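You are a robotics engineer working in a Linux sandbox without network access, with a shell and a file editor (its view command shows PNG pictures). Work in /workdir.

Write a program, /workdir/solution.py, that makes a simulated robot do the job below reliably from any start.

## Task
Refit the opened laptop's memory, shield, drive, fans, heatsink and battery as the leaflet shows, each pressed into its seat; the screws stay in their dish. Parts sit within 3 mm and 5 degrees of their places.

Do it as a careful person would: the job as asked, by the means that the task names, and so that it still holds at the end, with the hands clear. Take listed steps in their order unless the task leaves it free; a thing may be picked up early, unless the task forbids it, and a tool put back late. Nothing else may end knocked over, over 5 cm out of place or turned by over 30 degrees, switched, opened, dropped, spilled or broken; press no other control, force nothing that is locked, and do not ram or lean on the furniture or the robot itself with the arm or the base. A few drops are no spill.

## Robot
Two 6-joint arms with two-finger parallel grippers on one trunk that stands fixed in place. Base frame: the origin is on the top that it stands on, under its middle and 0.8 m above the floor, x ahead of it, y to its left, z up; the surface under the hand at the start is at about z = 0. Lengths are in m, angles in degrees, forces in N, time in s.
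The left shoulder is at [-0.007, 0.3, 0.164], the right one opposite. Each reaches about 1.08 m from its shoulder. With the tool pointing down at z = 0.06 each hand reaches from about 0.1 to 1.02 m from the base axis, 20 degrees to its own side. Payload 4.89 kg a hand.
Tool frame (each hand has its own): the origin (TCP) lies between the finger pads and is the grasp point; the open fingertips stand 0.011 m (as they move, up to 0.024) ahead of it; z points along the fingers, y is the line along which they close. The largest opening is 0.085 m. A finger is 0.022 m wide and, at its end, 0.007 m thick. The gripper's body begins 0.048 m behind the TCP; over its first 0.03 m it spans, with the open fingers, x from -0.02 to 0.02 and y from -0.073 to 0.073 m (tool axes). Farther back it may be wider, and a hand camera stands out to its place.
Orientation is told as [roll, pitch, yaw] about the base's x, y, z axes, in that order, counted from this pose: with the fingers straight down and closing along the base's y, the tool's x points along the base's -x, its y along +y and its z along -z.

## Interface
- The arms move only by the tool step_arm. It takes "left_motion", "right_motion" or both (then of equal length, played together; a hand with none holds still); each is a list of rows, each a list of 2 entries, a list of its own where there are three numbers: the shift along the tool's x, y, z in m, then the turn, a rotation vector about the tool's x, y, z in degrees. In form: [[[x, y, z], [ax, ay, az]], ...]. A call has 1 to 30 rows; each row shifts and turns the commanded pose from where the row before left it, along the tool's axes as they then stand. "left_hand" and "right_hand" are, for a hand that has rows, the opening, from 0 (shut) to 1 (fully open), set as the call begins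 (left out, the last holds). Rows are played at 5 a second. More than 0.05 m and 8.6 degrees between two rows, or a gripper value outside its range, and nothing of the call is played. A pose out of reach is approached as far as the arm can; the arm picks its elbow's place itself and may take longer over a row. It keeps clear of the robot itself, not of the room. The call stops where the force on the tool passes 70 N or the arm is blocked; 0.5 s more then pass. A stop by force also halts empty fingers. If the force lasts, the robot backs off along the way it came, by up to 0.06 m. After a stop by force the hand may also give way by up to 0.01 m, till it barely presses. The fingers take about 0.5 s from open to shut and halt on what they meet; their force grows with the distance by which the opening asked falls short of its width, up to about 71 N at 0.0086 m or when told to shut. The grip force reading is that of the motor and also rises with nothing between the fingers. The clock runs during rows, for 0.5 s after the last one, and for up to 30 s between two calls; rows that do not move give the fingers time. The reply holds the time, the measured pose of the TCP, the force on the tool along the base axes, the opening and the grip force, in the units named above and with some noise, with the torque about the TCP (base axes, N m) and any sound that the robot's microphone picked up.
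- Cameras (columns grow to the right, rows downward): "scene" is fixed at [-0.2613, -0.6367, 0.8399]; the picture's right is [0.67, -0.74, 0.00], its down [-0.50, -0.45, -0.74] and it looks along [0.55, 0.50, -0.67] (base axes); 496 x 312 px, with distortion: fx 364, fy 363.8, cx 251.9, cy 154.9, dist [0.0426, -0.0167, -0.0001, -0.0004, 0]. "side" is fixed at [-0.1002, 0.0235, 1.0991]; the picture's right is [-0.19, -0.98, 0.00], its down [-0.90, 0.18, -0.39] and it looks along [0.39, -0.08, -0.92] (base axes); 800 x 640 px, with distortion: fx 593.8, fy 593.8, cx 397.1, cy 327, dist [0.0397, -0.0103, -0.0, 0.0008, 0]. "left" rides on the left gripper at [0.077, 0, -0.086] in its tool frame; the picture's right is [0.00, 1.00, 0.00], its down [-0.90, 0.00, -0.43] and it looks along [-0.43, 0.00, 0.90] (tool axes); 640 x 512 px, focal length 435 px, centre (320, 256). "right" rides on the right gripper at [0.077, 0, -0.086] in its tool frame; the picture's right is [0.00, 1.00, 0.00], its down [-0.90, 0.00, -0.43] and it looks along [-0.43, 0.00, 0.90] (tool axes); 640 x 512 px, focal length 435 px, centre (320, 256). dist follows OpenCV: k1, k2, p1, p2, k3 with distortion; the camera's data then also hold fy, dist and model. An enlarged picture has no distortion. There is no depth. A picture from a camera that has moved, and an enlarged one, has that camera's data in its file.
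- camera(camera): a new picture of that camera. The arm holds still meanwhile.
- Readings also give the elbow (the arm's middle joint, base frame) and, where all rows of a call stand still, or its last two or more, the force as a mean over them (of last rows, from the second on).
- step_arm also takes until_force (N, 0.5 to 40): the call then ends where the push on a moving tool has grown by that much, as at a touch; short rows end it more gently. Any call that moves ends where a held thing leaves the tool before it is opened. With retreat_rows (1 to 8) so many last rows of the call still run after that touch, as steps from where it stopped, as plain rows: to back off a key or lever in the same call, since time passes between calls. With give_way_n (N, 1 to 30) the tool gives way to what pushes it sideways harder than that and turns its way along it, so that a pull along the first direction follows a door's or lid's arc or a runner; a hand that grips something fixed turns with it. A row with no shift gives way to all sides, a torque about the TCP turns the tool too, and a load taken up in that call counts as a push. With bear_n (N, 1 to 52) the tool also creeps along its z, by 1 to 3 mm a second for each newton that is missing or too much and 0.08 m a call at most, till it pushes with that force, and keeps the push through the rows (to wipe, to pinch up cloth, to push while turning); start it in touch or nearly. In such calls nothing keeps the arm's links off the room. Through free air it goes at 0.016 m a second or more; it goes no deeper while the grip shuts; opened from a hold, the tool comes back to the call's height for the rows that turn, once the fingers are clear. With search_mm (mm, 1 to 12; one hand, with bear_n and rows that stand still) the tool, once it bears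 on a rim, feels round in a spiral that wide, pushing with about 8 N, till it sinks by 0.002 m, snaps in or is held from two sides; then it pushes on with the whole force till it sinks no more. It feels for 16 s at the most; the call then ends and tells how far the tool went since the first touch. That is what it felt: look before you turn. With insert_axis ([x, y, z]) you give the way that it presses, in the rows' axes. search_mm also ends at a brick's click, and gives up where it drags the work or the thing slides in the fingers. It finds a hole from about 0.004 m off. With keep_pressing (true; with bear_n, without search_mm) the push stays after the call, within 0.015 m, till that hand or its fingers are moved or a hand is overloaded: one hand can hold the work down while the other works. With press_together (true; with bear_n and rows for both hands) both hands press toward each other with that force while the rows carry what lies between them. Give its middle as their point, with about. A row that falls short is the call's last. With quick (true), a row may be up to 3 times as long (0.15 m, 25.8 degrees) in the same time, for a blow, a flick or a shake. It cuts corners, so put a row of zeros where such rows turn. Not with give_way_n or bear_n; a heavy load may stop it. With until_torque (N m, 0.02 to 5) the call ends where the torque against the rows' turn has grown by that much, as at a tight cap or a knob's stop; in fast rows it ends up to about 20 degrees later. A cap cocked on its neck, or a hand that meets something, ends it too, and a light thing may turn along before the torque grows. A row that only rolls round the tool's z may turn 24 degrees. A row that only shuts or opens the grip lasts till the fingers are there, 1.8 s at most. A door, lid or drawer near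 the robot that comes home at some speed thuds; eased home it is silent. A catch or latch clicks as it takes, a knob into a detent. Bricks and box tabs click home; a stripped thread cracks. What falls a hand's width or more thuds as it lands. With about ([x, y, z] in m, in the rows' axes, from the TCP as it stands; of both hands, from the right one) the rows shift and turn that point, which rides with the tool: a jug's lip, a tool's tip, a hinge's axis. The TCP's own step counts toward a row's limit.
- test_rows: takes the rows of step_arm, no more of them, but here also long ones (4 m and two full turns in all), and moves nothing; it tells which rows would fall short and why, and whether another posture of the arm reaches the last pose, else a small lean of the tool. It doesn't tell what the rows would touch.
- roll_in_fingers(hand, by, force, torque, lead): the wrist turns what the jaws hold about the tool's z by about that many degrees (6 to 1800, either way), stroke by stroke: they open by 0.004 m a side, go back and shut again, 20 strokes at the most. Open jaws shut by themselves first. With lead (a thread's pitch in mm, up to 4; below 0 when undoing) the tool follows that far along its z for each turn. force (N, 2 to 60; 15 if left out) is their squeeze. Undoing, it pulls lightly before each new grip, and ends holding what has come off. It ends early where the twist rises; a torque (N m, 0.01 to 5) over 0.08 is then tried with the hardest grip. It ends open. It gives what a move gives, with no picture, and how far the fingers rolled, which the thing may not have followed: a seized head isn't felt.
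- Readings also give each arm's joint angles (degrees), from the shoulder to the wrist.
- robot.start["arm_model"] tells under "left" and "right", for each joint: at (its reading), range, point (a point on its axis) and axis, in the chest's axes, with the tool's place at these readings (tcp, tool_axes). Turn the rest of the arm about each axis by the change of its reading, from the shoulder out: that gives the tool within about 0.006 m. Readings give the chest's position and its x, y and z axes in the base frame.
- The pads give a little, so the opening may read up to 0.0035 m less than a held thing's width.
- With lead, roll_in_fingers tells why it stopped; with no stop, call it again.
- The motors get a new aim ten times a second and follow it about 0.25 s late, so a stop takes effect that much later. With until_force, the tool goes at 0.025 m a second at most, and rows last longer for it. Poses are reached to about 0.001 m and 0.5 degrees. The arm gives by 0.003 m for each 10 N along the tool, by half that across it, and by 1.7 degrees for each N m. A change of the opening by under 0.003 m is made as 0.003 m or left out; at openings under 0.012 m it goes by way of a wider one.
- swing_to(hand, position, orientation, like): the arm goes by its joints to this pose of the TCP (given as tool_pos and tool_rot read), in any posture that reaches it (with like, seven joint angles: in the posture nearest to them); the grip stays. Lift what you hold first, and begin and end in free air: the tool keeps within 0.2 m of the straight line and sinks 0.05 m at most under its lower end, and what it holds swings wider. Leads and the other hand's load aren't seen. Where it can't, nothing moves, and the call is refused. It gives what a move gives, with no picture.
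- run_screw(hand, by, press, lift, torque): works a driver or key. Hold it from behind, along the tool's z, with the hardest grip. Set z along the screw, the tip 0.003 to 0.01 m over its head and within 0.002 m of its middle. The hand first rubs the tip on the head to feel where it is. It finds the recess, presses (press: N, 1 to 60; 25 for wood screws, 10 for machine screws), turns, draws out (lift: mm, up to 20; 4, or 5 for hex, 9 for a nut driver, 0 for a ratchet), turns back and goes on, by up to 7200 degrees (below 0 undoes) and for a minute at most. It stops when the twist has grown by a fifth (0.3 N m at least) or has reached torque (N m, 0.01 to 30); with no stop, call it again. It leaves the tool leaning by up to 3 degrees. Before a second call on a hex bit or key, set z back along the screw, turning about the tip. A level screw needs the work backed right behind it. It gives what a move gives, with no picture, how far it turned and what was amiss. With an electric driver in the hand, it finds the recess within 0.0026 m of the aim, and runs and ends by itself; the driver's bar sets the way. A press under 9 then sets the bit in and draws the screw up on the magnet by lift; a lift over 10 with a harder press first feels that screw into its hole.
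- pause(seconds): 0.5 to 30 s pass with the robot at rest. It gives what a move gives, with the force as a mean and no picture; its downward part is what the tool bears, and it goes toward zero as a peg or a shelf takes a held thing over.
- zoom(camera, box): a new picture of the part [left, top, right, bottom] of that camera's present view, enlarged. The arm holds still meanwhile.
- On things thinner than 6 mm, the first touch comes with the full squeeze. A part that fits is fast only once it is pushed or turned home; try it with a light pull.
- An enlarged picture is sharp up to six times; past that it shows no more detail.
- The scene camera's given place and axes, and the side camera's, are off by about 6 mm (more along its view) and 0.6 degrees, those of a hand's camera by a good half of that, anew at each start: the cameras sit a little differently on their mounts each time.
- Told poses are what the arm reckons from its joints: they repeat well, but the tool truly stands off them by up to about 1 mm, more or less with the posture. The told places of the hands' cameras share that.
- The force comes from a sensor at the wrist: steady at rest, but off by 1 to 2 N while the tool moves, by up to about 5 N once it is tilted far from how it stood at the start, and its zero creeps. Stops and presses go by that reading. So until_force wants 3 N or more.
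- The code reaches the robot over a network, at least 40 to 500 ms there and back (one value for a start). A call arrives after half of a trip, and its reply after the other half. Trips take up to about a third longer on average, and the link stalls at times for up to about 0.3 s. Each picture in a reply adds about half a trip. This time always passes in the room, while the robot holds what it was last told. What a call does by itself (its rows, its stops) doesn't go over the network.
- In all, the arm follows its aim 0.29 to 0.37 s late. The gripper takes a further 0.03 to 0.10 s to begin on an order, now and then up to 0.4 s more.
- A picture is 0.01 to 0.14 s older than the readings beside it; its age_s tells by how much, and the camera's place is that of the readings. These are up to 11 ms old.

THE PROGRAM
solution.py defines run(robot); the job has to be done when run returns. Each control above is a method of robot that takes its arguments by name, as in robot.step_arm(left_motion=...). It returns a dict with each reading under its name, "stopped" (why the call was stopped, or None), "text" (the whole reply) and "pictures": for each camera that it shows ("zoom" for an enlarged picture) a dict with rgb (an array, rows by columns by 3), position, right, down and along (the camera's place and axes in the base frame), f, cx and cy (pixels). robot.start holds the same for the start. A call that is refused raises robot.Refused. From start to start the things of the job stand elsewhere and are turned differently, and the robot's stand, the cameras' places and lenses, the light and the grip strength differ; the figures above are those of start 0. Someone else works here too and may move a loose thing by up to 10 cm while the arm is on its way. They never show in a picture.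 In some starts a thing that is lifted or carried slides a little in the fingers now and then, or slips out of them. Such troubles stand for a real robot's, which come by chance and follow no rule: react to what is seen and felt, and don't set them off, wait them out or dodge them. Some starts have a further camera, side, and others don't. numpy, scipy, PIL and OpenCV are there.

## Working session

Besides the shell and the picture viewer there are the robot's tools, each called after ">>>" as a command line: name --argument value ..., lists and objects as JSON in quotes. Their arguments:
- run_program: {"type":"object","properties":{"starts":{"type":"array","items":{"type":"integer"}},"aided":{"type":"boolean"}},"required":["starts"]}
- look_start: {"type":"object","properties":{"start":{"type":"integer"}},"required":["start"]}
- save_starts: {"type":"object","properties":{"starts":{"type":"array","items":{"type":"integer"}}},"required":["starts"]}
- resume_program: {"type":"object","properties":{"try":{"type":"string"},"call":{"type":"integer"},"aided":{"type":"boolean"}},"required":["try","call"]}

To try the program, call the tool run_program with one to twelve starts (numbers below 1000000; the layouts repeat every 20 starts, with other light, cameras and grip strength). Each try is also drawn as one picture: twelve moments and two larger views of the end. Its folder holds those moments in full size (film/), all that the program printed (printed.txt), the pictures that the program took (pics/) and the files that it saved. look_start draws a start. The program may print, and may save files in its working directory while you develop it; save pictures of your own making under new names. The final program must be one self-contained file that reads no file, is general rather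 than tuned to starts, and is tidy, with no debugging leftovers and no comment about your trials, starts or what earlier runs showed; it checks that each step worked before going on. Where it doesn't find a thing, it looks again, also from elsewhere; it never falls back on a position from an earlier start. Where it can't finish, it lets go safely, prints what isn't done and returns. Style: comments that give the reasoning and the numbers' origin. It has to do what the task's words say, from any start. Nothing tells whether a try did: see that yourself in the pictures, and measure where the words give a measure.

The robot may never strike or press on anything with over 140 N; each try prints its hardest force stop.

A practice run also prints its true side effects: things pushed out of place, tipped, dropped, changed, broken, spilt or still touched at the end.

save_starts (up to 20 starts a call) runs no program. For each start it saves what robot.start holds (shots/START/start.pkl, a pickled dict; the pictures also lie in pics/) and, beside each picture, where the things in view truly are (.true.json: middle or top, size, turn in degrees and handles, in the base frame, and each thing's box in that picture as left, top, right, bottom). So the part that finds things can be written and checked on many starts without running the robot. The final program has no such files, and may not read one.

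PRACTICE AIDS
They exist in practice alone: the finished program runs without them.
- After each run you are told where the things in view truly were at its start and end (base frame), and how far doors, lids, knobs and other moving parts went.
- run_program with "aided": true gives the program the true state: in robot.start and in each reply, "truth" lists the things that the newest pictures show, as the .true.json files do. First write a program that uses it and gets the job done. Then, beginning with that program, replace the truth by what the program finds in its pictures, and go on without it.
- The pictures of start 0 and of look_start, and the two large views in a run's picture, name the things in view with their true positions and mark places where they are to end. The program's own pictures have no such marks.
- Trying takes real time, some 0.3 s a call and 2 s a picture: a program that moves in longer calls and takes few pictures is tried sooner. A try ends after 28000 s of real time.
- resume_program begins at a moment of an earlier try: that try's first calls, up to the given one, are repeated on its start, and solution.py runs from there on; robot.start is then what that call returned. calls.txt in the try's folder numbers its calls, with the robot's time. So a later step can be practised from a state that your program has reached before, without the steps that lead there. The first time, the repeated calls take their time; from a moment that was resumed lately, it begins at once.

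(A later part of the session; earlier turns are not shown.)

```bash
cd /workdir && cat src/b_draw0.py src/b_draw1.py src/c_vision.py
```

```text
# ---------------------------------------------------------------- drawings of the things

BRIGHT, DARK, EITHER = 1, -1, 0  # the inside of an edge against what lies outside it


def line(corners, z, tone=EITHER, wall=0., inset=0.):
    """Edge samples (mm) along corners that run anticlockwise round the inside; wall is the drop outside."""
    corners = np.c_[corners, np.full(len(corners), z)]
    rows = []
    for a, b in zip(corners, corners[1:]):
        length = np.linalg.norm(b - a)
        way = (b - a) / length
        outward = np.cross(way, UP)
        count = max(1, round((length - 2) / 1.5) + 1)
        for s in np.linspace(1, length - 1, count):  # 1.5 mm apart, and clear of the blurred corners
            rows.append([*(a + s * way - inset * outward), *outward, tone, wall])
    return rows


def box(x0, x1, y0, y1, z, tone=EITHER, wall=0.):
    return line([(x0, y0), (x1, y0), (x1, y1), (x0, y1), (x0, y0)], z, tone, wall)


def ring(x, y, r, z, tone=EITHER):
    angles = np.linspace(0, 2 * np.pi, max(12, round(4 * r)), endpoint=False)
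    return [[x + r * c, y + r * s, z, c, s, 0, tone, 0] for c, s in zip(np.cos(angles), np.sin(angles))]


def fan(corners):
    """A fan's dark housing, the paler top plate just inside that, and the hub."""
    return [line(corners, 0, DARK, 6), line(corners, 0, BRIGHT, inset=0.9), ring(0, 0, 13.1, -0.5, BRIGHT)]


class Drawing:
    """The edges by which a thing is known, and the outline of what it covers."""

    def __init__(self, edges, outline=None):
        rows = np.concatenate(edges)
        self.points, self.normals = rows[:, :3] * MM, rows[:, 3:6]
        self.tones, self.walls = rows[:, 6], rows[:, 7] * MM
        self.size = np.linalg.norm(self.points, axis=1).max()
        flat = cv2.convexHull(np.float32(rows[:, :2]))[:, 0] if outline is None else np.array(outline)
        self.outline = np.c_[flat, np.zeros(len(flat))] * MM


# All in mm, measured from pictures of the things themselves. The laptop's origin is on the bench under its
# middle, x from the hinges to the battery bay, y to the left. A part's origin is on its top face, and its axes
# are the laptop's once it is seated.
LAPTOP = Drawing([
    # memory bed and its pad, processors, a strip between them, the drive's socket
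    box(-96.3, -53.3, -7.8, 67.5, 9.9, BRIGHT), box(-76.8, -60.9, -0.1, 59.8, 10, DARK),
    box(-41.9, -17.7, 14.1, 51.2, 9.7), box(-69.4, -42.2, -59.8, -32.7, 9.6),
    box(-72.1, -39.7, -12.8, -11.5, 10.6, BRIGHT), box(-123, -99.8, 35.7, 40.6, 13.7, DARK, 4),
    # screw bosses and screws
    *(ring(x, y, 2.3, 12, BRIGHT) for x, y in (
        (-13.2, 58.7), (-10.2, 21.8), (-45.6, -5.5), (-27.7, -50.7), (-56.5, -79.4), (-76.4, -31),
        (-70.4, 130), (13.7, -140.6), (-8.4, -76.9), (-110.9, -44.4))),
    ring(13.8, 11.8, 4.3, 10.5, BRIGHT), ring(13.4, -63.9, 4.1, 10.6, BRIGHT), ring(-70.6, 109.5, 3.6, 10.4, BRIGHT),
    # chips and plugs
    box(-5.1, 2.4, 70.7, 78, 10.2, DARK), box(-3.4, 3.7, -34.4, -27.2, 10.2, DARK),
    box(-5.7, 0.7, -12.4, -6.5, 10.3, DARK), box(-19.7, -13.8, -70.7, -65.5, 10.2, DARK),
    box(-114.3, -107.1, 54.7, 62.1, 10.2, DARK), box(8.8, 15.1, 50.5, 68.5, 11.8, DARK, 2),
    box(1.1, 6.6, -71.8, -64.4, 11.7, DARK, 2),
    # ribbon cables
    line([(21, 17.1), (58, 16.5)], 8.8, BRIGHT), line([(58, 27.6), (21, 27.8)], 8.9, BRIGHT),
    line([(40.5, 88), (40.7, 155)], 8.3, BRIGHT), line([(34.4, 155), (34.1, 88)], 8.3, BRIGHT),
    line([(54.9, -159.5), (55, -87.4), (41, -88)], 8.7, BRIGHT), line([(30, -20.6), (61, -20.6)], 8.7, BRIGHT),
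    # labels and brackets
    box(46.5, 58.6, -13.3, -1, 8.8, BRIGHT), box(82.4, 93.7, -162, -151.8, 8.5, BRIGHT),
    box(77.7, 87.5, 11.3, 21.6, 8.7, BRIGHT), box(51.2, 61.4, -85.6, -64.7, 8, BRIGHT),
    box(-120.4, -108.6, -81.9, -65.5, 11.3, BRIGHT), box(-101.6, -98.3, 71.7, 97, 11.7, BRIGHT),
    box(16.5, 29.1, -163.8, -137.3, 9.6, BRIGHT), line([(32.6, 132), (32.1, 159.7), (19.6, 159.5)], 9.1, BRIGHT),
    box(63.3, 84.9, 160.6, 165.6, 11.4, BRIGHT), box(-111.7, -103.2, -100.2, -91.3, 12.5, BRIGHT),
    # the right hinge with its screws, and the corner beside it
    line([(-95.6, -121.2), (-112.8, -120.7), (-112.4, -155.2), (-101.9, -155), (-101.1, -136)], 11.1),
    ring(-107.1, -137.3, 1.9, 11.9, BRIGHT), ring(-104, -131.2, 1.5, 11.6, DARK), ring(-109.5, -144.1, 1.5, 11.6, DARK),
    box(-109.9, -105, -169.2, -164, 10.1, DARK), box(-100.2, -94.7, -139.1, -135.3, 11.2, BRIGHT),
    line([(-83, -175), (-83.1, -165.3), (-96, -165.3), (-96.1, -175)], 13.6),
    # where the green board meets the dark film and the fan bays
    line([(14.2, 98.6), (6.6, 91.3), (-0.5, 86.3), (-8.8, 82.9), (-5.6, 62.7), (3.2, 46), (4.1, -1), (-13.7, -1.8),
          (-14, -12.1), (-21, -11.3), (-26.1, -50.1), (-25.3, -77.4), (-13.4, -78.4), (-3.2, -81.4), (5, -86.6),
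          (11.4, -93.7)], 9.9, BRIGHT),
    line([(-90.2, -155.8), (-91.6, -115.2), (-93.7, -38.1), (-98.1, -37.1), (-97.8, 33.2)], 9.9, BRIGHT),
], outline=[(-127, -181), (127, -181), (127, 181), (-127, 181)])

MEMORY = Drawing([  # board, label, chip, contacts
    line([(-15, -33.8), (15, -33.8), (15, 33.8), (-15, 33.8)], 0, EITHER, 0.8), box(-3.6, 7.6, -14, 27, 0.9, BRIGHT),
    box(-3.9, 8.2, -29.7, -18, 0.8, DARK), box(-15, -12, -32.6, 32.6, 0, BRIGHT)])

DRIVE = Drawing([  # board, sticker, contacts, gilt notch
    box(-10.9, 10.9, -40, 40, 0, EITHER, 0.8), box(3.1, 8.5, -37.2, -31.9, 0, BRIGHT),
    line([(-9.5, 37.6), (10, 37.6)], 0, BRIGHT), line([(4, -40), (2.9, -37), (0, -35.8), (-2.9, -37), (-4, -40)], 0, BRIGHT)])

SHIELD = Drawing([  # can, printed mark
    box(-20.9, 20.9, -37, 37, 0, EITHER, 4), box(-20.8, 20.8, -36.9, 36.9, 0),
    line([(2, -8.7), (8, -9.7), (7.9, -5.4), (2.8, -4.2), (2, -8.7)], 0, DARK)])

BROWN_FAN = Drawing(fan([
    (32.9, 32.9), (-49.5, 31.2), (-50.2, 2.6), (-48.4, -9.2), (-43.7, -18.9), (-37.3, -26.7), (-28, -33),
    (-18.2, -36.2), (-7, -37.4), (4.3, -36.2), (14.8, -32.3), (23.7, -26.2), (29.7, -18.7), (33.2, -10.3),
    (34.1, -2.3), (32.7, 6.3), (29.6, 12.4)]))

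BLACK_FAN = Drawing(fan([
    (31, -17.6), (33.9, -12.4), (35.1, -4.4), (34.7, 4.2), (32.5, 13.5), (26.8, 24.4), (19.8, 30.8), (7.7, 35.6),
    (-4.5, 37.8), (-16.5, 36.8), (-28, 33.3), (-37.7, 26.7), (-45.1, 17.8), (-49.8, 7.8), (-51.2, -1.2),
    (-50.1, -10.9), (-50.4, -32), (32, -34.1)]))

HEATSINK = Drawing([
    # pipes and fins
    line([(-33.7, 164.1), (-40.6, 158.8), (-45.8, 151.4), (-48.5, 142), (-48.8, 109.8), (-46.4, 101.5), (-41.7, 94.1),
          (-9.4, 67.6)], -0.6, DARK, 1.5),
    line([(1, 72), (-35.1, 101.4), (-39, 109.7), (-38.8, 139.2)], -0.6, DARK, 1.5),
    line([(-52.7, -70), (-52, -140.2), (-47.7, -151.8), (-40.6, -160.3), (-32.6, -165.2)], -0.7, DARK, 1.5),
    line([(-32.7, -145.6), (-35.3, -139.3), (-36.4, -74.4), (-34.8, -69.9)], -0.4, DARK, 1.5),
    line([(-30.8, 151.6), (49, 153)], -0.3, DARK, 5), line([(56.3, 152.6), (56.5, 170.6)], 0.2, DARK),
    line([(55.2, -168), (55.2, -155)], 0.3, DARK),
    # the pipes' flat tops, which still show inside the dark laptop
    line([(8.5, 69.2), (10.2, -14.9), (8.8, -21.3), (4.6, -26.9), (-42.8, -55.2), (-48.7, -61.6), (-51.6, -70),
          (-51, -136.9), (-49, -146.8), (-41.7, -157.9), (-29.8, -165.6)], -0.6, BRIGHT),
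    line([(-46.1, -85.5), (-46.3, -70.5), (-43.7, -63.5), (-38.9, -58.9), (7.7, -31), (13.2, -24.5), (15.8, -16.4),
          (14.3, 69.2)], -0.4, BRIGHT),
    line([(-12.5, -49), (-35.3, -62), (-40.7, -67.4), (-42.6, -74.7), (-42.3, -85.5)], -0.5, BRIGHT),
    line([(-28.6, -150.4), (-34.2, -144.7), (-36.5, -137.1), (-37.5, -73.3), (-34.8, -67.5), (-9.9, -53.1)],
         -0.4, BRIGHT),
    line([(50.4, -162.9), (-23.1, -161.4)], -0.9, BRIGHT), line([(50.4, -154.3), (-23.1, -152.9)], -0.8, BRIGHT),
    line([(50.8, 171.7), (-22, 167.2)], 0.3, BRIGHT),
    # plates and spring arms
    line([(-7.3, 64.7), (-10.4, 55.5), (-8.7, 2)], -2.3, DARK, 0.5),
    line([(-4.2, -10.5), (-35, -11.7), (-35.2, -25.4)], -2.6, DARK, 0.5),
    line([(-42.6, -35.2), (-56.6, -35.5), (-55.9, -67.5)], -2.2, DARK, 0.5),
    line([(-14.9, -76.8), (-3.6, -61.9), (8.2, -53.8)], -1.6, DARK, 0.5),
    line([(12.9, -54), (13.3, -61.7), (29, -61.6), (29.6, -12.9), (21.8, -12.8)], -2.3, DARK, 0.5),
    line([(21.9, 0), (40.8, 0.6), (40.8, 47.4), (19.9, 46.5)], -2.3, DARK, 0.5),
    line([(19.7, 64.2), (19.2, 73.9), (2.8, 72.5)], -2.3, DARK, 0.5),
    # label, black pads, copper ring
    box(-48.6, -38.3, -137.6, -86.3, 0.7, BRIGHT), box(-6.5, -1.5, -17.5, -10.7, -1.9, DARK),
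    box(-42.8, -37.5, 139.1, 145, 0, DARK), ring(27.6, 23.4, 3.5, -1, BRIGHT),
], outline=[(57, 176), (-34, 176), (-49, 145), (-49, 103), (-10, 66), (-11, -10), (-35, -11), (-57, -35), (-53, -145),
            (-33, -178), (57, -178), (57, -146), (-35, -143), (-35, -72), (-19, -82), (12, -58), (30, -62), (30, 0),
            (41, 0), (41, 47), (20, 74), (1, 73), (-38, 106), (-38, 148), (57, 151)])

BATTERY = Drawing([  # body, label, plug
    box(-31, 31, -142, 142, 0, DARK, 6), box(-15.3, 15.1, -130.3, -93.5, 0, BRIGHT),
    box(-57.3, -52.9, 54.8, 70.8, -2.7, BRIGHT),
    # In the hand its ends are out of sight: the lead's white wire and the marks between the cells stand in for them.
    line([(-52, 61.5), (-42, 60.9), (-32, 58.7)], -1.8, BRIGHT), line([(-32, 60.9), (-42, 63.1), (-52, 63.7)], -1.8, BRIGHT),
    *(line([(x, y + side * 0.55), (x - side * 6, y + side * 0.55)], 0, DARK)
      for y in (-71, 71) for side in (-1, 1) for x in (side * 3 - 27.5, side * 3 + 27.5)),
], outline=[(31, 142), (-31, 142), (-31, 71), (-58, 71), (-58, 53), (-31, 53), (-31, -142), (31, -142)])


# ---------------------------------------------------------------- seeing

class View:
    """A picture from a hand camera, in which drawings can be searched for and measured."""

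    def __init__(self, picture, mount, hand, width):
        self.rgb = cv2.GaussianBlur(picture['rgb'].astype(np.float32), (0, 0), 0.7)
        self.slopes = [cv2.Sobel(self.rgb, -1, *way, scale=1 / 8) for way in ((1, 0), (0, 1))]
        # Most of a picture is plain, so its lower quartile of slopes is the camera's grain.
        self.faint = max(1.0, 3 * np.percentile(np.hypot(*self.slopes).mean(2), 25))
        axes = np.stack([picture['right'], picture['down'], picture['along']], 1)
        self.told = frame(picture['position'], Rotation.from_matrix(axes).as_rotvec(degrees=True))
        self.mount = mount  # the camera's true place on the hand; shared, so calibrating mends old views too
        self.searched = set()  # the parts that were sought in it
        self.focal = picture['f']
        self.centre = np.array([picture['cx'], picture['cy']]) - 0.5
        self.clear = np.zeros(self.rgb.shape[:2], np.uint8)
        self.clear[3:-3, 3:-3] = 1
        for side in (-1, 1):
            finger = [(x, side * y, z) for x in (-0.012, 0.012) for y in (width / 2, width / 2 + 0.008)
                      for z in (-tip_ahead(width), 0.02)]
            knuckle = [(x, side * y, 0.025) for x in (-0.015, 0.015) for y in (0.4 * width, width / 2 + 0.045)]
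            self.block(self.clear, cv2.convexHull(np.float32(self.pixels(hand, finger + knuckle)))[:, 0])

    @property
    def camera(self):
        return self.told @ self.mount

    def pixels(self, pose, points):
        seen = carry(inverse(self.camera) @ pose, points)
        return self.centre + self.focal * seen[..., :2] / np.maximum(seen[..., 2:], 0.01)

    @staticmethod
    def block(mask, corners):
        corners = [np.int32(np.round(corners))]
        cv2.fillPoly(mask, corners, 0)
        cv2.polylines(mask, corners, True, 0, 7)

    def mask(self, covers):
        """The pixels that neither the fingers nor the (drawing, pose) pairs in covers hide."""
        mask = self.clear.copy()
        for drawing, pose in covers:
            self.block(mask, self.pixels(pose, drawing.outline))
        return mask

    @staticmethod
    def sample(image, pixels, how=cv2.INTER_LINEAR):
        return cv2.remap(image, np.float32(pixels), None, how)

    def colours(self, pose, x0, x1, y0, y1):
        """Red, green and blue at 49 spots of a patch (mm) on a thing's top."""
        spots = np.stack(np.broadcast_arrays(np.linspace(x0, x1, 7)[None], np.linspace(y0, y1, 7)[:, None], 0), -1)
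        return self.sample(self.rgb, self.pixels(pose, spots * MM)).reshape(-1, 3) + 1

    def search(self, drawing, guess, radius, turn, covers=(), count=1):
        """The likeliest poses within radius and turn of the guess, best first.

        The picture is laid flat at the thing's height, and its edge directions are correlated with the
        drawing's. Clutter has no favourite direction and sums to nothing, whatever the light.
        """
        pixel = (self.camera[2, 3] - guess[2, 3]) / self.focal
        cell = max(pixel, np.clip(radius / 8, drawing.size / 120, max(drawing.size / 40, 0.002)))
        half, span, fine = int(drawing.size / cell) + 2, int(radius / cell) + 1, round(cell / pixel)
        cells = 2 * (half + span) + 1
        axis = ((np.arange(cells * fine) + 0.5) / fine - cells / 2) * cell
        grid = np.stack(np.broadcast_arrays(axis[None], axis[:, None], np.median(drawing.points[:, 2])), -1)
        pixels = self.pixels(level(guess[:3, 3]), grid)
        flat = self.sample(self.rgb, pixels)
        slope = cv2.Sobel(flat, -1, 1, 0, scale=1 / 8) + 1j * cv2.Sobel(flat, -1, 0, 1, scale=1 / 8)
        power = (abs(slope) ** 2).mean(2) + (2 * self.faint) ** 2
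        maps = np.dstack([slope.mean(2) / np.sqrt(power), (slope ** 2).mean(2) / power]).view(np.float32)
        maps *= self.sample(self.mask(covers), pixels, cv2.INTER_NEAREST)[..., None]
        maps = cv2.GaussianBlur(cv2.resize(maps, (cells, cells), interpolation=cv2.INTER_AREA), (0, 0), 0.6)
        size = [fft.next_fast_len(cells)] * 2
        spectra = fft.fft2(maps.view(np.complex64).transpose(2, 0, 1), size)

        steps = int(np.radians(turn) * drawing.size / (1.5 * cell)) + 1
        yaws = np.linspace(-turn, turn, 2 * steps + 1)
        best, best_yaw = np.zeros((2, 2 * span + 1, 2 * span + 1))
        for yaw in yaws:
            axes = (level((0, 0, 0), yaw) @ guess)[:3, :3]
            spots = np.round(drawing.points @ axes[:2].T / cell).astype(int) + half
            outward = drawing.normals @ (axes[0] + 1j * axes[1])
            wanted = np.c_[-drawing.tones * outward, (drawing.tones == 0) * outward ** 2]
            pattern = np.zeros((2, 2 * half + 1, 2 * half + 1), np.complex64)
            np.add.at(pattern, (slice(None), spots[:, 1], spots[:, 0]), wanted.T)
            score = fft.ifft2((spectra * fft.fft2(pattern, size).conj()).sum(0)).real[:2 * span + 1, :2 * span + 1]
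            best_yaw[score > best] = yaw
            best = np.maximum(best, score)

        poses = []
        while len(poses) < count and best.max() > 0:
            row, column = np.unravel_index(best.argmax(), best.shape)
            pose = level((0, 0, 0), best_yaw[row, column]) @ guess
            pose[:3, 3] = guess[:3, 3] + cell * np.array([column - span, row - span, 0])
            # A wide search is coarse, too coarse to start a fit from.
            poses += self.search(drawing, pose, 2 * cell, 2 * (yaws[1] - yaws[0]), covers) if span > 16 else [pose]
            cv2.circle(best, (int(column), int(row)), 8, 0, -1)
        return poses

    def anywhere(self, drawing, height, count):
        """The likeliest poses in the whole picture, for a thing at about this height."""
        eye, way = self.camera[:3, 3], self.camera[:3, :3] @ [0, -0.2, 1]
        return self.search(drawing, level(eye + way * (height - eye[2]) / way[2]), 0.75 * eye[2], 180, count=count)

    def match(self, drawing, pose, reach, mask):
        """Looks across each drawn edge, reach pixels either way, for the edge in the picture.

        Gives the drawn points in sight, where each is seen, the way across it, and which were found.
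        """
        points = drawing.points.copy()
        eye = (inverse(pose) @ self.camera)[:3, 3]
        # Where a side wall faces the camera, the outline that shows is its lower edge.
        points[:, 2] -= drawing.walls * (((eye - points) * drawing.normals).sum(1) > 0)
        pixels = self.pixels(pose, points)
        sight = self.sample(mask, pixels[None], cv2.INTER_NEAREST)[0] > 0
        points, pixels, tones = points[sight], pixels[sight], drawing.tones[sight, None]
        if not sight.any():
            return points, pixels, pixels, sight[sight]
        along = self.pixels(pose, points + MM * np.cross(UP, drawing.normals[sight])) - pixels
        along /= np.linalg.norm(along, axis=1, keepdims=True)
        across = along[:, ::-1] * [-1, 1]
        offsets = np.arange(-reach - 1., reach + 2)
        rungs = pixels[:, None] + offsets[:, None] * across[:, None]
        slopes = np.stack([sum(self.sample(image, rungs + k * along[:, None], cv2.INTER_CUBIC) for k in (-2, 0, 2))
                           for image in self.slopes], -1) / 3
        rise, crosswise = (np.einsum('nkcd,nd->nkc', slopes, way) for way in (across, along))
        strength = np.where(tones, -tones * rise.mean(2), np.sqrt((rise ** 2).mean(2)))
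        before, here, after = strength[:, :-2], strength[:, 1:-1], strength[:, 2:]
        peaks = (here > before) & (here >= after) & (here > self.faint + 2 * abs(crosswise[:, 1:-1]).mean(2))
        merit = peaks * np.sqrt(abs(here)) * np.exp(-(offsets[1:-1] / (reach + 1)) ** 2)
        pick = np.arange(len(points)), merit.argmax(1)
        bend = np.minimum(before - 2 * here + after, -1e-6)[pick]
        shift = offsets[1:-1][pick[1]] + np.clip(0.5 * (before - after)[pick] / bend, -0.5, 0.5)
        return points, pixels + shift[:, None] * across, across, merit[pick] > 0


def fit(drawing, guess, views, covers=(), play=(0.002, 1.), whole=0.2):
    """Refines a pose by least squares over the edges; gives it with the share of them that fit.

    play is how far height (m) and tilt (degrees) are expected to differ from the guess. A few edges fit
    anywhere, so the share is counted out of at least the part whole of the drawing, in sight or not.
    """
    spread = [0.02, 0.02, play[0], play[1], play[1], 20.]
    masks = [view.mask(covers) for view in views]

    def posed(x):
        return guess @ frame(*np.split(x * spread, 2))

    def misses(x):
        pose = posed(x)
        return np.concatenate([((view.pixels(pose, points) - seen) * across).sum(1)[found]
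                               for view, (points, seen, across, found) in zip(views, matches)])

    def costs(x):
        # Stray edges count less and less; neighbouring points err together, so ten count as one.
        miss = misses(x) / (0.3 * reach)
        return np.r_[miss / (1 + miss ** 2) ** 0.4 / np.sqrt(10), x]

    x = np.zeros(6)
    for reach in (6, 4, 3, 2, 2):
        matches = [view.match(drawing, posed(x), reach, mask) for view, mask in zip(views, masks)]
        x = least_squares(costs, x, method='lm', max_nfev=50).x
    in_sight = sum(len(match[0]) for match in matches)
    return posed(x), (abs(misses(x)) < 1).sum() / max(in_sight, whole * len(drawing.points) * len(views))


def locate(drawing, guess, views, radius, turn, covers=(), **options):
    """The best fit near the guess, and its share: from the guess itself and from what a search turns up."""
    starts = [guess] + views[-1].search(drawing, guess, radius, turn, covers, count=2)
    found = [fit(drawing, start, views, covers, **options) for start in starts]
    # Long straight edges fit all along their length, so the guess is left only for something clearly better.
    return max(found, key=lambda item: item[1] + 0.02 * (item is found[0]))
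```

```bash
cd /workdir && python3 ev.py 98 200 2>&1 | head -100; cat src/z_dev.py; cat lg.sh
```

```text
098_start40
  memory ok [0-67] g0 p
  drive ok [67-226] g0 p s p s p s p g0!room p
  shield ok [226-275] g0 p
  brown ok [275-343] g0 p
  black ok [343-410] g0 p
  heatsink ok [410-486] g0 pp
  battery ok [486-585] g0 p
  ... !!!!! All parts are refitted.
098_start41
  memory ok [0-73] g0 p
  drive ok [73-127] g0 p
  shield ok [127-180] g0 p
  brown ok [180-267] g0 p
  black ok [267-341] g0!between g1 p
  heatsink ok [341-481] g0 SH pp SH SH pp
  battery ok [481-552] g0 p
  ... !!!!! All parts are refitted.
098_start42
  memory ok [0-91] g0 p
  drive ok [91-273] g0!room N g0!room N g0!between N!under N g0 p
  shield ok [273-346] g0 p
  brown ok [346-430] g0 p
  black ok [430-498] g0 p
  heatsink ok [498-688] g0 SH pp SH SH pp SH pp
  battery ok [688-741] g0 p
  ... !!!!! All parts are refitted.
098_start43
  memory ok [0-69] g0 p
  drive ok [69-180] g0!between g0!room g1 p s p
  shield ok [180-229] g0 p
  brown ok [229-296] g0 p
  black ok [296-359] g0 p
  heatsink ok [359-516] g0 pp SH SH SH pp
  battery ok [516-590] g0!moved g1 p
  ... !!!!! All parts are refitted.
098_start44
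  memory ok [0-64] g0 p
  drive ok [64-140] g0 p s p
  shield ok [140-190] g0 p
  brown ok [190-255] g0 p
  black ok [255-317] g0 p
  heatsink ok [317-1038] g0 pppppp SH SH ppppppppppppppp SH!room pppppppppppp SH!room pppppppppppp SH!room ppp
  battery ok [1038-1188] g0!between g0!room g1!room g2!room g3 s p
  ... !!!!! All parts are refitted.
098_start45
  memory ok [0-70] g0 p
  drive ok [70-130] g0 p
  shield ok [130-180] g0 p
  brown ok [180-247] g0 p
  black ok [247-310] g0 p
  heatsink ok [310-416] g0 SH ppp
  battery ok [416-497] g0 p
  ... !!!!! All parts are refitted.
098_start46
  memory ok [0-73] g0 p
  drive ok [73-131] g0 p
  shield ok [131-192] g0 p
  brown ok [192-264] g0 p
  black ok [264-335] g0 p
  heatsink ok [335-501] g0 pp SH SH SH ppppp
  battery ok [501-572] g0 p
  ... !!!!! All parts are refitted.
098_start47
  memory ok [0-68] g0 p
  drive ok [68-120] g0 p
  shield ok [120-174] g0 p
  brown ok [174-254] g0 p
  black ok [254-321] g0 p
  heatsink ok [321-401] g0!between g1 pp
  battery ok [401-473] g0 p
  ... !!!!! All parts are refitted.
098_start48
  memory ok [0-70] g0 p
  ... g0 !between g0 !room g1 !room g2 g0 !room g1 !short g2 !room g3 !short g4 !short N g0 !room g1 !short g2 !room s g3 !short g4 !room N g0 !room g1 !room !short !short !short !short !short !short !short
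098_start49
  memory ok [0-64] g0 p
  drive ok [64-125] g0 p
  shield ok [125-173] g0 p
  brown ok [173-237] g0 p
  black ok [237-300] g0 p
  heatsink ok [300-537] g0 ppppppp SH SH SH ppppp
  battery ok [537-613] g0 p
  ... !!!!! All parts are refitted.
098_start52
  memory ok [0-77] g0 p
  drive ok [77-168] g0 s p
  shield ok [168-229] g0 p
  brown ok [229-282] g0 p
  black ok [282-338] g0 p
  heatsink ok [338-539] g0 ppppp SH SH SH ppppp
  battery ok [539-591] g0 p
  ... !!!!! All parts are refitted.
098_start58
  memory ok [0-90] g0 p
  ... g0 p s p s p s p g0 !room p s p s p s p g1 p s p s p s p g0 !room p s p s p !, black fan, heatsink, battery


# ======================================================================== development only
import pickle, time as _time, traceback
np.set_printoptions(precision=2, suppress=True, linewidth=170)
DEV = dict(n=0, link=None, shots={}, states={}, cpu=0)
NAMES = {id(v): k for k, v in list(globals().items()) if isinstance(v, Drawing)}
def ps(T): return 'None' if T is None else '(%.2f %.2f %.2f | %.2f %.2f %.2f)' % (*T[:3, 3] * 1000, *turn_of(T))
import builtins
def log(*a):
    with open('log.txt', 'a') as f: builtins.print('%3d %6.1f' % (DEV['n'], DEV['link'].now['time_s'] if DEV['link'] else 0), *a, file=f)
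def print(*a): log('!!!!', *a); DEV.setdefault('said', []).append(str(a[0])[:60])
def _wrap(owner, name, after):
    old = getattr(owner, name) if not isinstance(owner, dict) else owner[name]
    def new(*a, **k):
        r = old(*a, **k); after(r, *a, **k); return r
    if isinstance(owner, dict): owner[name] = new
    else: setattr(owner, name, new)
def _call(r, link, name, **k):
    if DEV.get('job'): DEV['states'][DEV['n']] = snapshot(DEV['job'])
    DEV['n'] += 1; DEV['link'] = link; DEV['truth'] = r.get('truth') or DEV.get('truth')
    notes = [l[:90] for l in r['text'].split('\n') if l.startswith(('heard', 'stopped'))]
    if name == 'step_arm':
        h = 'left' if 'left_motion' in k else 'right'
        if notes or 'bear_n' in k or 'until_force' in k or (h + '_hand' in k and not np.any(k[h + '_motion'])):
            T = leaning(r[h + '_tool_pos'], *r[h + '_tool_rot'][::-1])
            log('   ', h, {x: round(v, 3) for x, v in k.items() if isinstance(v, (int, float))}, 'tip', carry(T, -UP * tip_ahead(r[h + '_grip_width'])) * 1000, r[h + '_tool_rot'],
                'F', r[h + '_contact_force'], 'w', r[h + '_grip_width'], r[h + '_grasp_force'], [n[:22] + n[30:62] if n.startswith('stopped in') else n for n in notes] or '')
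    if name == 'camera':
        DEV['pic'] = r['pictures'][k['camera']]
_wrap(Link, 'call', _call)
_wrap(Job, '__init__', lambda r, job, robot: DEV.update(job=job, link=job.link))
BY = {p.name: p for p in PARTS}
def snapshot(job):
    return pickle.dumps(dict(laptop=job.laptop, places={p.name: T for p, T in job.places.items()}, seated={p.name: T for p, T in job.seated.items()},
        sounds=list(job.link.sounds), hushed=job.hushed, arm=job.arm.name, arms={a.name: (a.mount, a.calibrated) for a in job.arms}))
def restore(robot, state, n):
    robot.start.setdefault('arm_model', {h: dict(point=[[0.06, y, 0.0]]) for h, y in (('left', 0.42), ('right', -0.42))})
    job, s = Job(robot), pickle.loads(state); DEV['n'] = n
    job.laptop = s['laptop']; job.places = {BY[k]: T for k, T in s['places'].items()}; job.seated = {BY[k]: T for k, T in s['seated'].items()}
    job.link.sounds += s.get('sounds', ['snap'] * len(job.seated)); DEV['ns'] = len(job.link.sounds); job.hushed = s.get('hushed', len(job.seated))
    for a in job.arms:
        a.mount[:], a.calibrated = s['arms'][a.name]
        if a.name == s['arm']: job.arm = a
    return job
def truth(*names):
    for t in DEV['truth'] or []:
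        if any(n in t['name'] for n in names) and 'blue' not in t['name']: log('   TRUE', t['name'], t['centre'], t.get('yaw'), t.get('tilt'), t.get('foot_top_z'))
def _look(v, arm):
    v.n = DEV['n']
    DEV['shots'][v.n] = dict(jpg=cv2.imencode('.jpg', DEV['pic']['rgb'], [1, 95])[1], cam={k: x for k, x in DEV['pic'].items() if k != 'rgb'}, arm=arm.name, hand=arm.pose, width=arm.width, mount=arm.mount.copy(), truth=DEV['truth'], fits=[])
_wrap(Arm, 'look', _look)
def _locate(r, drawing, guess, views, radius, turn, covers=(), **k):
    log('  locate', NAMES[id(drawing)], [v.n for v in views], ps(r[0]), '%.2f' % r[1], 'moved', ps(inverse(guess) @ r[0]))
    for v in views: DEV['shots'][v.n]['fits'].append(dict(name=NAMES[id(drawing)], pose=r[0], share=r[1], guess=guess, views=[v.n for v in views], covers=[(NAMES[id(d)], T) for d, T in covers], options=k, radius=radius, turn=turn))
_wrap(globals(), 'locate', _locate)
_wrap(Bench, 'spot_laptop', lambda r, job, v: log('  spot laptop', v.n, ps(r)))
_wrap(Bench, 'spot_part', lambda r, job, part, v: log('  spot', part.name, v.n, ps(r)))
_wrap(Arm, 'push', lambda r, arm, f: DEV.setdefault('pushes', []).append('%d:%.2f%s' % (f, DEV['job'].height() * 1000, '' if DEV.get('ns', 0) == len(arm.link.sounds) else str(arm.link.sounds[DEV.get('ns', 0):]))) or DEV.update(ns=len(arm.link.sounds)))
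_wrap(Job, 'touch', lambda r, job, part, spot, *a: DEV.update(pushes=['t:%.2f%s' % (job.height() * 1000, job.link.sounds[DEV.get('ns', 0):] or '')], ns=len(job.link.sounds)))
_wrap(Job, 'bear_down', lambda r, job, part, spot, forces: log('PRESSED', part.name, '%.0f' % (spot[1] * 1000), 'proud %.2f' % (float(DEV['pushes'][0][2:].split('[')[0]) - carry(job.laptop @ part.seat, spot)[2] * 1000), 'loose', job.loose(), job.arm.name, job.arm.read('tool_rot')[1], *DEV['pushes'], job.link.sounds[DEV['ns']:] or ''))
_wrap(Bench, 'calibrate', lambda r, job, g: log('calibrated', r, job.arm.name, ps(job.arm.mount), 'laptop', ps(job.laptop)))
_wrap(Job, 'sight_both', lambda r, job, part, held: log(' offset', part.name, ps(job.offset(part, job.arm.pose @ r[0])), 'held', ps(r[0]), r[1]))
_wrap(Job, 'inspect', lambda r, job, part: (log(' INSPECT', part.name, job.arm.name, ps(r[1])), truth(TRUE[part.name])))
def _state(off, H=[p for p in PARTS if len(p.ends)][0]):
    (rx, ry, rz), (lx, ly, lz) = (carry(off, H.ends) - H.ends) * 1000
    return '[y%.2f Lx%.1f z%.1f Rx%.1f z%.1f p%.1f]' % (off[1, 3] * 1000, lx, lz, rx, rz, turn_of(off)[1])
_wrap(Job, 'inspect', lambda r, job, part: len(part.ends) and part.miss(r[1]) < 0.03 and log('HSTATE', _state(r[1]), 'loose', job.loose(), ''.join(w[0] for w in job.link.sounds[job.hushed:])))
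_wrap(Job, 'refit', lambda r, job, part: log('==== SEATED', part.name, ps(inverse(part.seat) @ job.seated[part])))
TRUE = {'memory': 'memory module', 'drive': 'teal ssd', 'shield': 'shield', 'brown fan': 'brown cool', 'black fan': 'black cool', 'heatsink': 'heatsink', 'battery': 'laptop battery'}
for _n in ('slide', 'pick', 'place', 'nudge', 'shuffle'):
    def _pre(old, n=_n):
        def new(job, part, *a): log('>>', n, part.name, *(['grip', part.grips.index(a[0]), 'at', ps(inverse(job.laptop) @ job.places[part])] if n == 'pick' else [])); return old(job, part, *a)
        return new
    setattr(Job, _n, _pre(getattr(Job, _n)))
_run = run
def run(robot):
    t = _time.time()
    try:
        globals().get('dev_run', _run)(robot)
    except Exception:
        log(traceback.format_exc(limit=-4)); builtins.print(traceback.format_exc(limit=0)[-150:])
    DEV['states'][DEV['n']] = snapshot(DEV['job'])
    pickle.dump(DEV['shots'], open('shots.pkl', 'wb')); pickle.dump(DEV['states'], open('states.pkl', 'wb'))
    job = DEV['job']
    builtins.print('real %.0f s; %d troubles; ' % (_time.time() - t, len(DEV.get('said', []))) + ''.join(x[0] for x in job.link.sounds), len(job.seated), 'seated')
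_follow = Arm.follow
def follow(arm, poses, width=None, **k):
    """simulated slip: the fingers open after DEV['drop'] metres of the carry"""
    if DEV.get('drop') is not None and arm.read('grasp_force') > 3:
        last = arm.pose
        for i, p in enumerate(poses):
            DEV['drop'] -= np.linalg.norm((p - last)[:2, 3]); last = p
            if DEV['drop'] < 0:
                DEV['drop'] = None; _follow(arm, poses[:i + 1], width, **k)
                log('#### DROP at', ps(inverse(DEV['job'].laptop) @ arm.pose))
                try: _follow(arm, poses[i:i + 3], arm.width + 0.006)
                except Trouble: pass
                raise Slip('dropped')
    return _follow(arm, poses, width, **k)
Arm.follow = follow
def with_drops(robot, counts, seed, span=(0.03, 0.98)):
    rng = np.random.default_rng(seed + int(robot.start['pictures']['left']['rgb'].sum()) % 100000); counts = dict(counts)
    old = Job.approach
    def approach(job, part, held):
        if counts.get(part.name):
            counts[part.name] -= 1
            DEV['drop'] = rng.uniform(*span) * np.linalg.norm((job.laptop @ part.seat - job.arm.pose @ held)[:2, 3])
        try: return old(job, part, held)
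        finally: DEV['drop'] = None
    Job.approach = approach
#!/bin/sh
# lg.sh RUN_startS [from] [to] : the main lines of the log;  with V=1 also the moves
f=$(ls /workdir/runs/*$1/log.txt)
if [ -n "$V" ]; then pat="  locate "; else pat="  locate \|TRUE\| tip \[\| offset "; fi
( [ -n "$L" ] && cat $f || grep -v "$pat" $f; [ -z "$V" ] && grep "heard\|blocked" $f ) | sort -n -s -k1,1 | awk -v a=${2:-0} -v b=${3:-99999} '$1+0>=a && $1+0<=b' | sed 's/^ *\([0-9]*\) *[0-9.]* */\1 /; s/ROW[0-9]*he force on the tool changed by*/touch/; s/stopped in row [0-9]* (.\{0,8\}he force on the tool changed by*/touch/; s/  */ /g; s/{.until_force.: 3.5}/dn/' | cut -c1-170
```

```bash
cd /workdir && grep -v locate runs/098_start58/log.txt | grep -n -E "INSPECT|>>|PRESSED|TROUBLE|heard|HSTATE" | head -120
```

```text
7: 23   54.0  INSPECT memory left (1.68 404.34 4.50 | 0.12 -0.21 -2.40)
9: 23   54.0 >> pick memory grip 0 at (-72.63 434.25 16.60 | 0.12 -0.21 -2.20)
13: 34   70.2 >> place memory
23: 70  138.6  INSPECT memory right (-0.13 -0.12 1.43 | 1.03 -0.28 0.98)
29: 81  158.3     right {'give_way_n': 2, 'bear_n': 52} tip [227.24 331.39  12.24] [1.4, -0.6, 1.5] F [0.1, -1.1, 50.7] w 0.0 50.8 ['heard: snap']
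33: 85  167.5 PRESSED memory 0 proud 1.31 loose 0 right 0.0 t:14.07 10:13.75 25:13.17 52:12.12['snap'] 25:12.35 10:12.71 2:13.03 
34: 90  173.5  INSPECT memory right (-0.16 -0.11 1.08 | 2.22 0.75 1.60)
41:104  212.5  INSPECT drive left (6.50 344.56 4.47 | 0.39 0.31 87.33)
43:104  212.5 >> pick drive grip 0 at (-105.80 340.28 17.27 | 0.39 0.31 87.53)
47:115  229.8 >> place drive
56:147  291.5  INSPECT drive right (-0.32 0.25 3.39 | -0.95 3.27 -0.36)
62:158  311.1 PRESSED drive 0 proud 4.23 loose 1 right 0.1 t:16.51 10:16.09 2:16.51 
63:163  317.1  INSPECT drive right (-0.43 -0.10 3.82 | -0.64 2.39 -0.25)
65:163  317.1 >> slide drive
69:178  339.4  INSPECT drive right (-0.20 0.15 3.51 | -0.29 3.59 -0.11)
75:189  358.4 PRESSED drive 0 proud 3.70 loose 1 right 0.0 t:16.43 10:16.01 2:16.51 
76:194  364.4  INSPECT drive right (-0.42 0.03 3.85 | -0.78 0.66 -0.31)
78:194  364.4 >> slide drive
82:209  386.6  INSPECT drive right (-0.26 0.12 3.44 | -0.22 3.46 0.20)
88:216  401.5 PRESSED drive 0 proud 4.09 loose 1 right 0.5 t:16.63 10:16.11 2:16.21 
89:221  407.5  INSPECT drive right (-0.33 -0.07 3.89 | -0.50 3.59 0.14)
91:221  407.5 >> slide drive
95:233  426.3  INSPECT drive right (-0.12 -0.08 3.59 | -0.26 3.69 0.04)
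101:241  442.4 PRESSED drive 0 proud 3.74 loose 1 right -0.2 t:16.39 10:16.01 2:16.49 
102:246  448.4  INSPECT drive right (-0.08 -0.19 3.49 | -0.05 3.48 0.10)
104:246  448.4 >> pick drive grip 0 at (-111.18 -4.49 16.29 | -0.06 3.48 0.30)
109:261  469.8  INSPECT drive right (-0.49 -0.17 4.23 | -1.30 0.72 -0.38)
115:268  485.0 PRESSED drive 0 proud 3.74 loose 1 right 0.0 t:16.63 10:16.19 2:16.53 
116:273  491.0  INSPECT drive right (-0.17 -0.14 3.50 | -0.18 3.41 -0.02)
118:273  491.0 >> slide drive
122:284  508.4  INSPECT drive right (-0.01 -0.21 3.53 | -0.07 3.79 0.17)
128:295  527.9 PRESSED drive 0 proud 3.75 loose 1 right 0.0 t:16.43 10:16.11 2:16.53 
129:300  533.9  INSPECT drive right (-0.41 -0.16 3.74 | -1.15 0.46 -0.35)
131:300  533.9 >> slide drive
135:313  553.8  INSPECT drive right (-0.07 -0.19 3.49 | -0.17 3.59 0.00)
141:324  573.2 PRESSED drive 0 proud 3.89 loose 1 right 0.4 t:16.49 10:16.03 2:16.35 
142:329  579.2  INSPECT drive right (0.01 -0.25 3.44 | -0.07 3.71 0.12)
144:329  579.2 >> slide drive
148:340  596.7  INSPECT drive right (-0.08 -0.19 3.44 | -0.14 3.47 0.01)
154:348  612.9 PRESSED drive 0 proud 4.24 loose 1 right 0.0 t:16.63 10:16.21 2:16.33 
155:353  618.9  INSPECT drive right (-0.03 -0.39 3.50 | 0.10 3.65 0.14)
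157:353  618.9 >> pick drive grip 1 at (-111.13 -4.69 16.30 | 0.10 3.65 0.34)
161:366  638.6 >> place drive
176:406  689.2  INSPECT drive right (-0.31 -0.06 3.49 | 0.08 3.36 0.64)
182:414  705.2 PRESSED drive 0 proud 3.94 loose 1 right 0.8 t:16.59 10:15.94 2:16.28 
183:419  711.2  INSPECT drive right (-0.37 -0.12 3.62 | -0.21 3.45 0.62)
185:419  711.2 >> slide drive
189:434  733.4  INSPECT drive right (-0.18 -0.08 3.46 | -0.18 3.50 0.34)
195:441  748.2 PRESSED drive 0 proud 4.08 loose 1 right 0.0 t:16.59 10:16.21 2:16.53 
196:446  754.2  INSPECT drive right (-0.13 -0.28 3.36 | -0.11 3.28 0.39)
198:446  754.2 >> slide drive
202:457  771.2  INSPECT drive right (-0.44 -0.38 3.79 | -0.80 0.07 -0.36)
208:468  791.1 PRESSED drive 0 proud 3.96 loose 1 right 0.2 t:16.69 10:16.17 2:16.59 
209:473  797.1  INSPECT drive right (-0.11 -0.37 3.52 | -0.29 3.43 -0.18)
211:473  797.1 >> slide drive
215:484  814.5  INSPECT drive right (0.02 -0.41 3.54 | -0.06 3.77 0.01)
221:492  830.5 PRESSED drive 0 proud 3.71 loose 1 right 0.0 t:16.41 10:16.09 2:16.63 
222:497  836.6  INSPECT drive right (-0.00 -0.41 3.53 | -0.13 3.59 0.03)
224:497  836.6 >> pick drive grip 0 at (-111.10 -4.71 16.33 | -0.13 3.59 0.23)
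229:513  858.9  INSPECT drive right (-0.47 -0.41 3.91 | -0.87 -0.01 -0.31)
235:520  873.9 PRESSED drive 0 proud 3.77 loose 1 right 0.0 t:16.53 10:16.09 2:16.63 
236:525  879.9  INSPECT drive right (-0.41 -0.42 3.85 | -0.91 0.17 -0.31)
238:525  879.9 >> slide drive
242:536  897.5  INSPECT drive right (-0.08 -0.37 3.71 | -0.12 3.52 0.48)
248:547  917.0 PRESSED drive 0 proud 3.40 loose 1 right 0.3 t:16.27 10:15.95 2:16.37 
249:552  923.0  INSPECT drive right (-0.07 -0.39 3.31 | -0.05 3.32 0.44)
251:552  923.0 >> slide drive
255:567  944.9  INSPECT drive right (-0.05 -0.43 3.43 | -0.00 3.51 0.35)
261:574  959.9 PRESSED drive 0 proud 3.90 loose 1 right 0.0 t:16.43 10:16.03 2:16.63 
```

```bash
cd /workdir && V=1 ./lg.sh 098_start58 100 165; cat sv.py | head -30; ls runs/098_start58 runs/098_start58/pics | head -40
```

```text
100 spot drive 100 (189.97 641.36 15.94 | 0.54 0.02 87.83)
104 INSPECT drive left (6.50 344.56 4.47 | 0.39 0.31 87.33)
104 TRUE teal ssd [0.191, 0.642, 0.016] -2.0 0 [0.015, 0.017]
104 >> pick drive grip 0 at (-105.80 340.28 17.27 | 0.39 0.31 87.53)
108 left dn tip [190.21 636.38 27.99] [0.6, 32.1, 88.1] F [0.1, 2.0, 0.3] w 0.0851 0.0 
110 left dn tip [190.36 636.33 17.46] [0.2, 31.8, 87.9] F [0.1, 2.1, 0.1] w 0.0851 0.0 
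112 left {'left_hand': 0.908} tip [190.23 635.2 17.38] [0.1, 31.8, 87.9] F [0.0, 2.1, -0.2] w 0.0795 17.9 
115 >> place drive
118 offset drive (-1.05 -0.29 40.17 | -0.23 0.02 0.07) held (4.73 -0.00 -9.85 | 0.49 -32.26 -0.27) False
120 offset drive (109.85 4.67 107.07 | 0.10 -0.51 0.30) held (4.56 0.19 -9.78 | 0.59 -32.40 -0.28) True
122 left dn tip [181.71 296.64 29.5 ] [-0.3, 32.8, 0.8] F [0.1, 3.0, 1.4] w 0.0795 18.3 
127 offset drive (-0.33 -0.13 17.69 | 0.33 0.16 -0.19) held (4.60 0.03 -9.62 | 0.63 -32.53 -0.15) False
128 left dn tip [181.81 296.7 23.6 ] [-0.3, 32.8, 0.3] F [-0.1, 2.6, 1.2] w 0.0795 18.1 
130 offset drive (-0.48 0.04 11.03 | -0.08 -0.30 -0.14) held (4.37 -0.02 -9.48 | 0.64 -32.69 -0.16) False
131 left dn tip [181.56 296.63 20.77] [-0.7, 32.5, 0.1] F [0.0, 2.8, 1.4] w 0.0795 18.4 ['touch']
133 left {'left_hand': 0.971} tip [182.37 296.54 22.93] [-0.8, 32.5, 0.0] F [0.2, 2.7, 0.6] w 0.0832 0.2 
147 INSPECT drive right (-0.32 0.25 3.39 | -0.95 3.27 -0.36)
147 TRUE teal ssd [0.188, 0.297, 0.015] -90.0 4 [0.014, 0.017]
150 right dn tip [190.16 297.33 20.63] [-0.4, 0.1, 0.1] F [0.2, 0.6, 0.3] w 0.0 39.0 
155 right dn tip [190.26 297.13 16.53] [-0.4, 0.1, 0.1] F [-0.1, 0.3, 1.3] w 0.0 50.9 ['touch']
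156 right {'give_way_n': 2, 'bear_n': 10} tip [190.22 297.1 16.13] [0.0, 0.2, 0.1] F [0.2, 1.4, 10.1] w 0.0 50.7 
157 right {'give_way_n': 2, 'bear_n': 2} tip [189.96 296.23 16.53] [-0.4, 0.1, 0.1] F [-0.1, 0.4, 0.9] w 0.0 50.6 
158 PRESSED drive 0 proud 4.23 loose 1 right 0.1 t:16.51 10:16.09 2:16.51 
163 INSPECT drive right (-0.43 -0.10 3.82 | -0.64 2.39 -0.25)
163 TRUE teal ssd [0.188, 0.296, 0.015] -90.0 4 [0.014, 0.017]
163 >> slide drive
# show views of a run with their fits:  sv.py run n1 n2 ... [-c crop] [-k scale]
import sys,pickle,glob,cv2,numpy as np
import dv
from dv import *
def load(run):
    r=str(run).split('_'); d=glob.glob('/workdir/runs/%03d_start%s'%(int(r[0]),r[1] if r[1:] else '*'))[0]; return pickle.load(open(d+'/shots.pkl','rb'))
def view_of(s,mount=None):
    p=dict(s['cam']); p['rgb']=cv2.imdecode(s['jpg'],1)
    return View(p,s['mount'] if mount is None else mount,s['hand'],s['width'])
if __name__=='__main__':
    a=sys.argv[1:]; raw='-r' in a; crop='-c' in a; k=2
    if '-k' in a: k=float(a[a.index('-k')+1]); del a[a.index('-k'):a.index('-k')+2]
    a=[x for x in a if x[0]!='-']; S=load(a[0]); ims=[]
    for n in map(int,a[1:]):
        s=S[n]; v=view_of(s); im=cv2.resize(np.uint8(255*(cv2.imdecode(s['jpg'],1)/255)**0.75),None,fx=k,fy=k,interpolation=cv2.INTER_CUBIC)[...,::-1].copy()
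        if not raw:
            for f in s['fits']:
                im=overlay(v,getattr(dv,f['name']),f['pose'],k,[(getattr(dv,d),T) for d,T in f['covers']],im)
        ims.append(im)
    mont(ims,'v/a.png',min(len(ims),2 if len(ims)<5 else 3),None,a[1:])
runs/098_start58:
calls.txt
film
film.png
log.txt
pics
printed.txt
shots.pkl
solution.py
states.pkl

runs/098_start58/pics:
000_left.json
000_left.png
000_right.json
000_right.png
000_scene.json
000_scene.png
000_side.json
000_side.png
012_left.json
012_left.png
015_left.json
015_left.png
017_left.json
017_left.png
020_left.json
020_left.png
022_left.json
022_left.png
025_left.json
025_left.png
027_left.json
027_left.png
030_left.json
030_left.png
033_left.json
033_left.png
043_left.json
043_left.png
```

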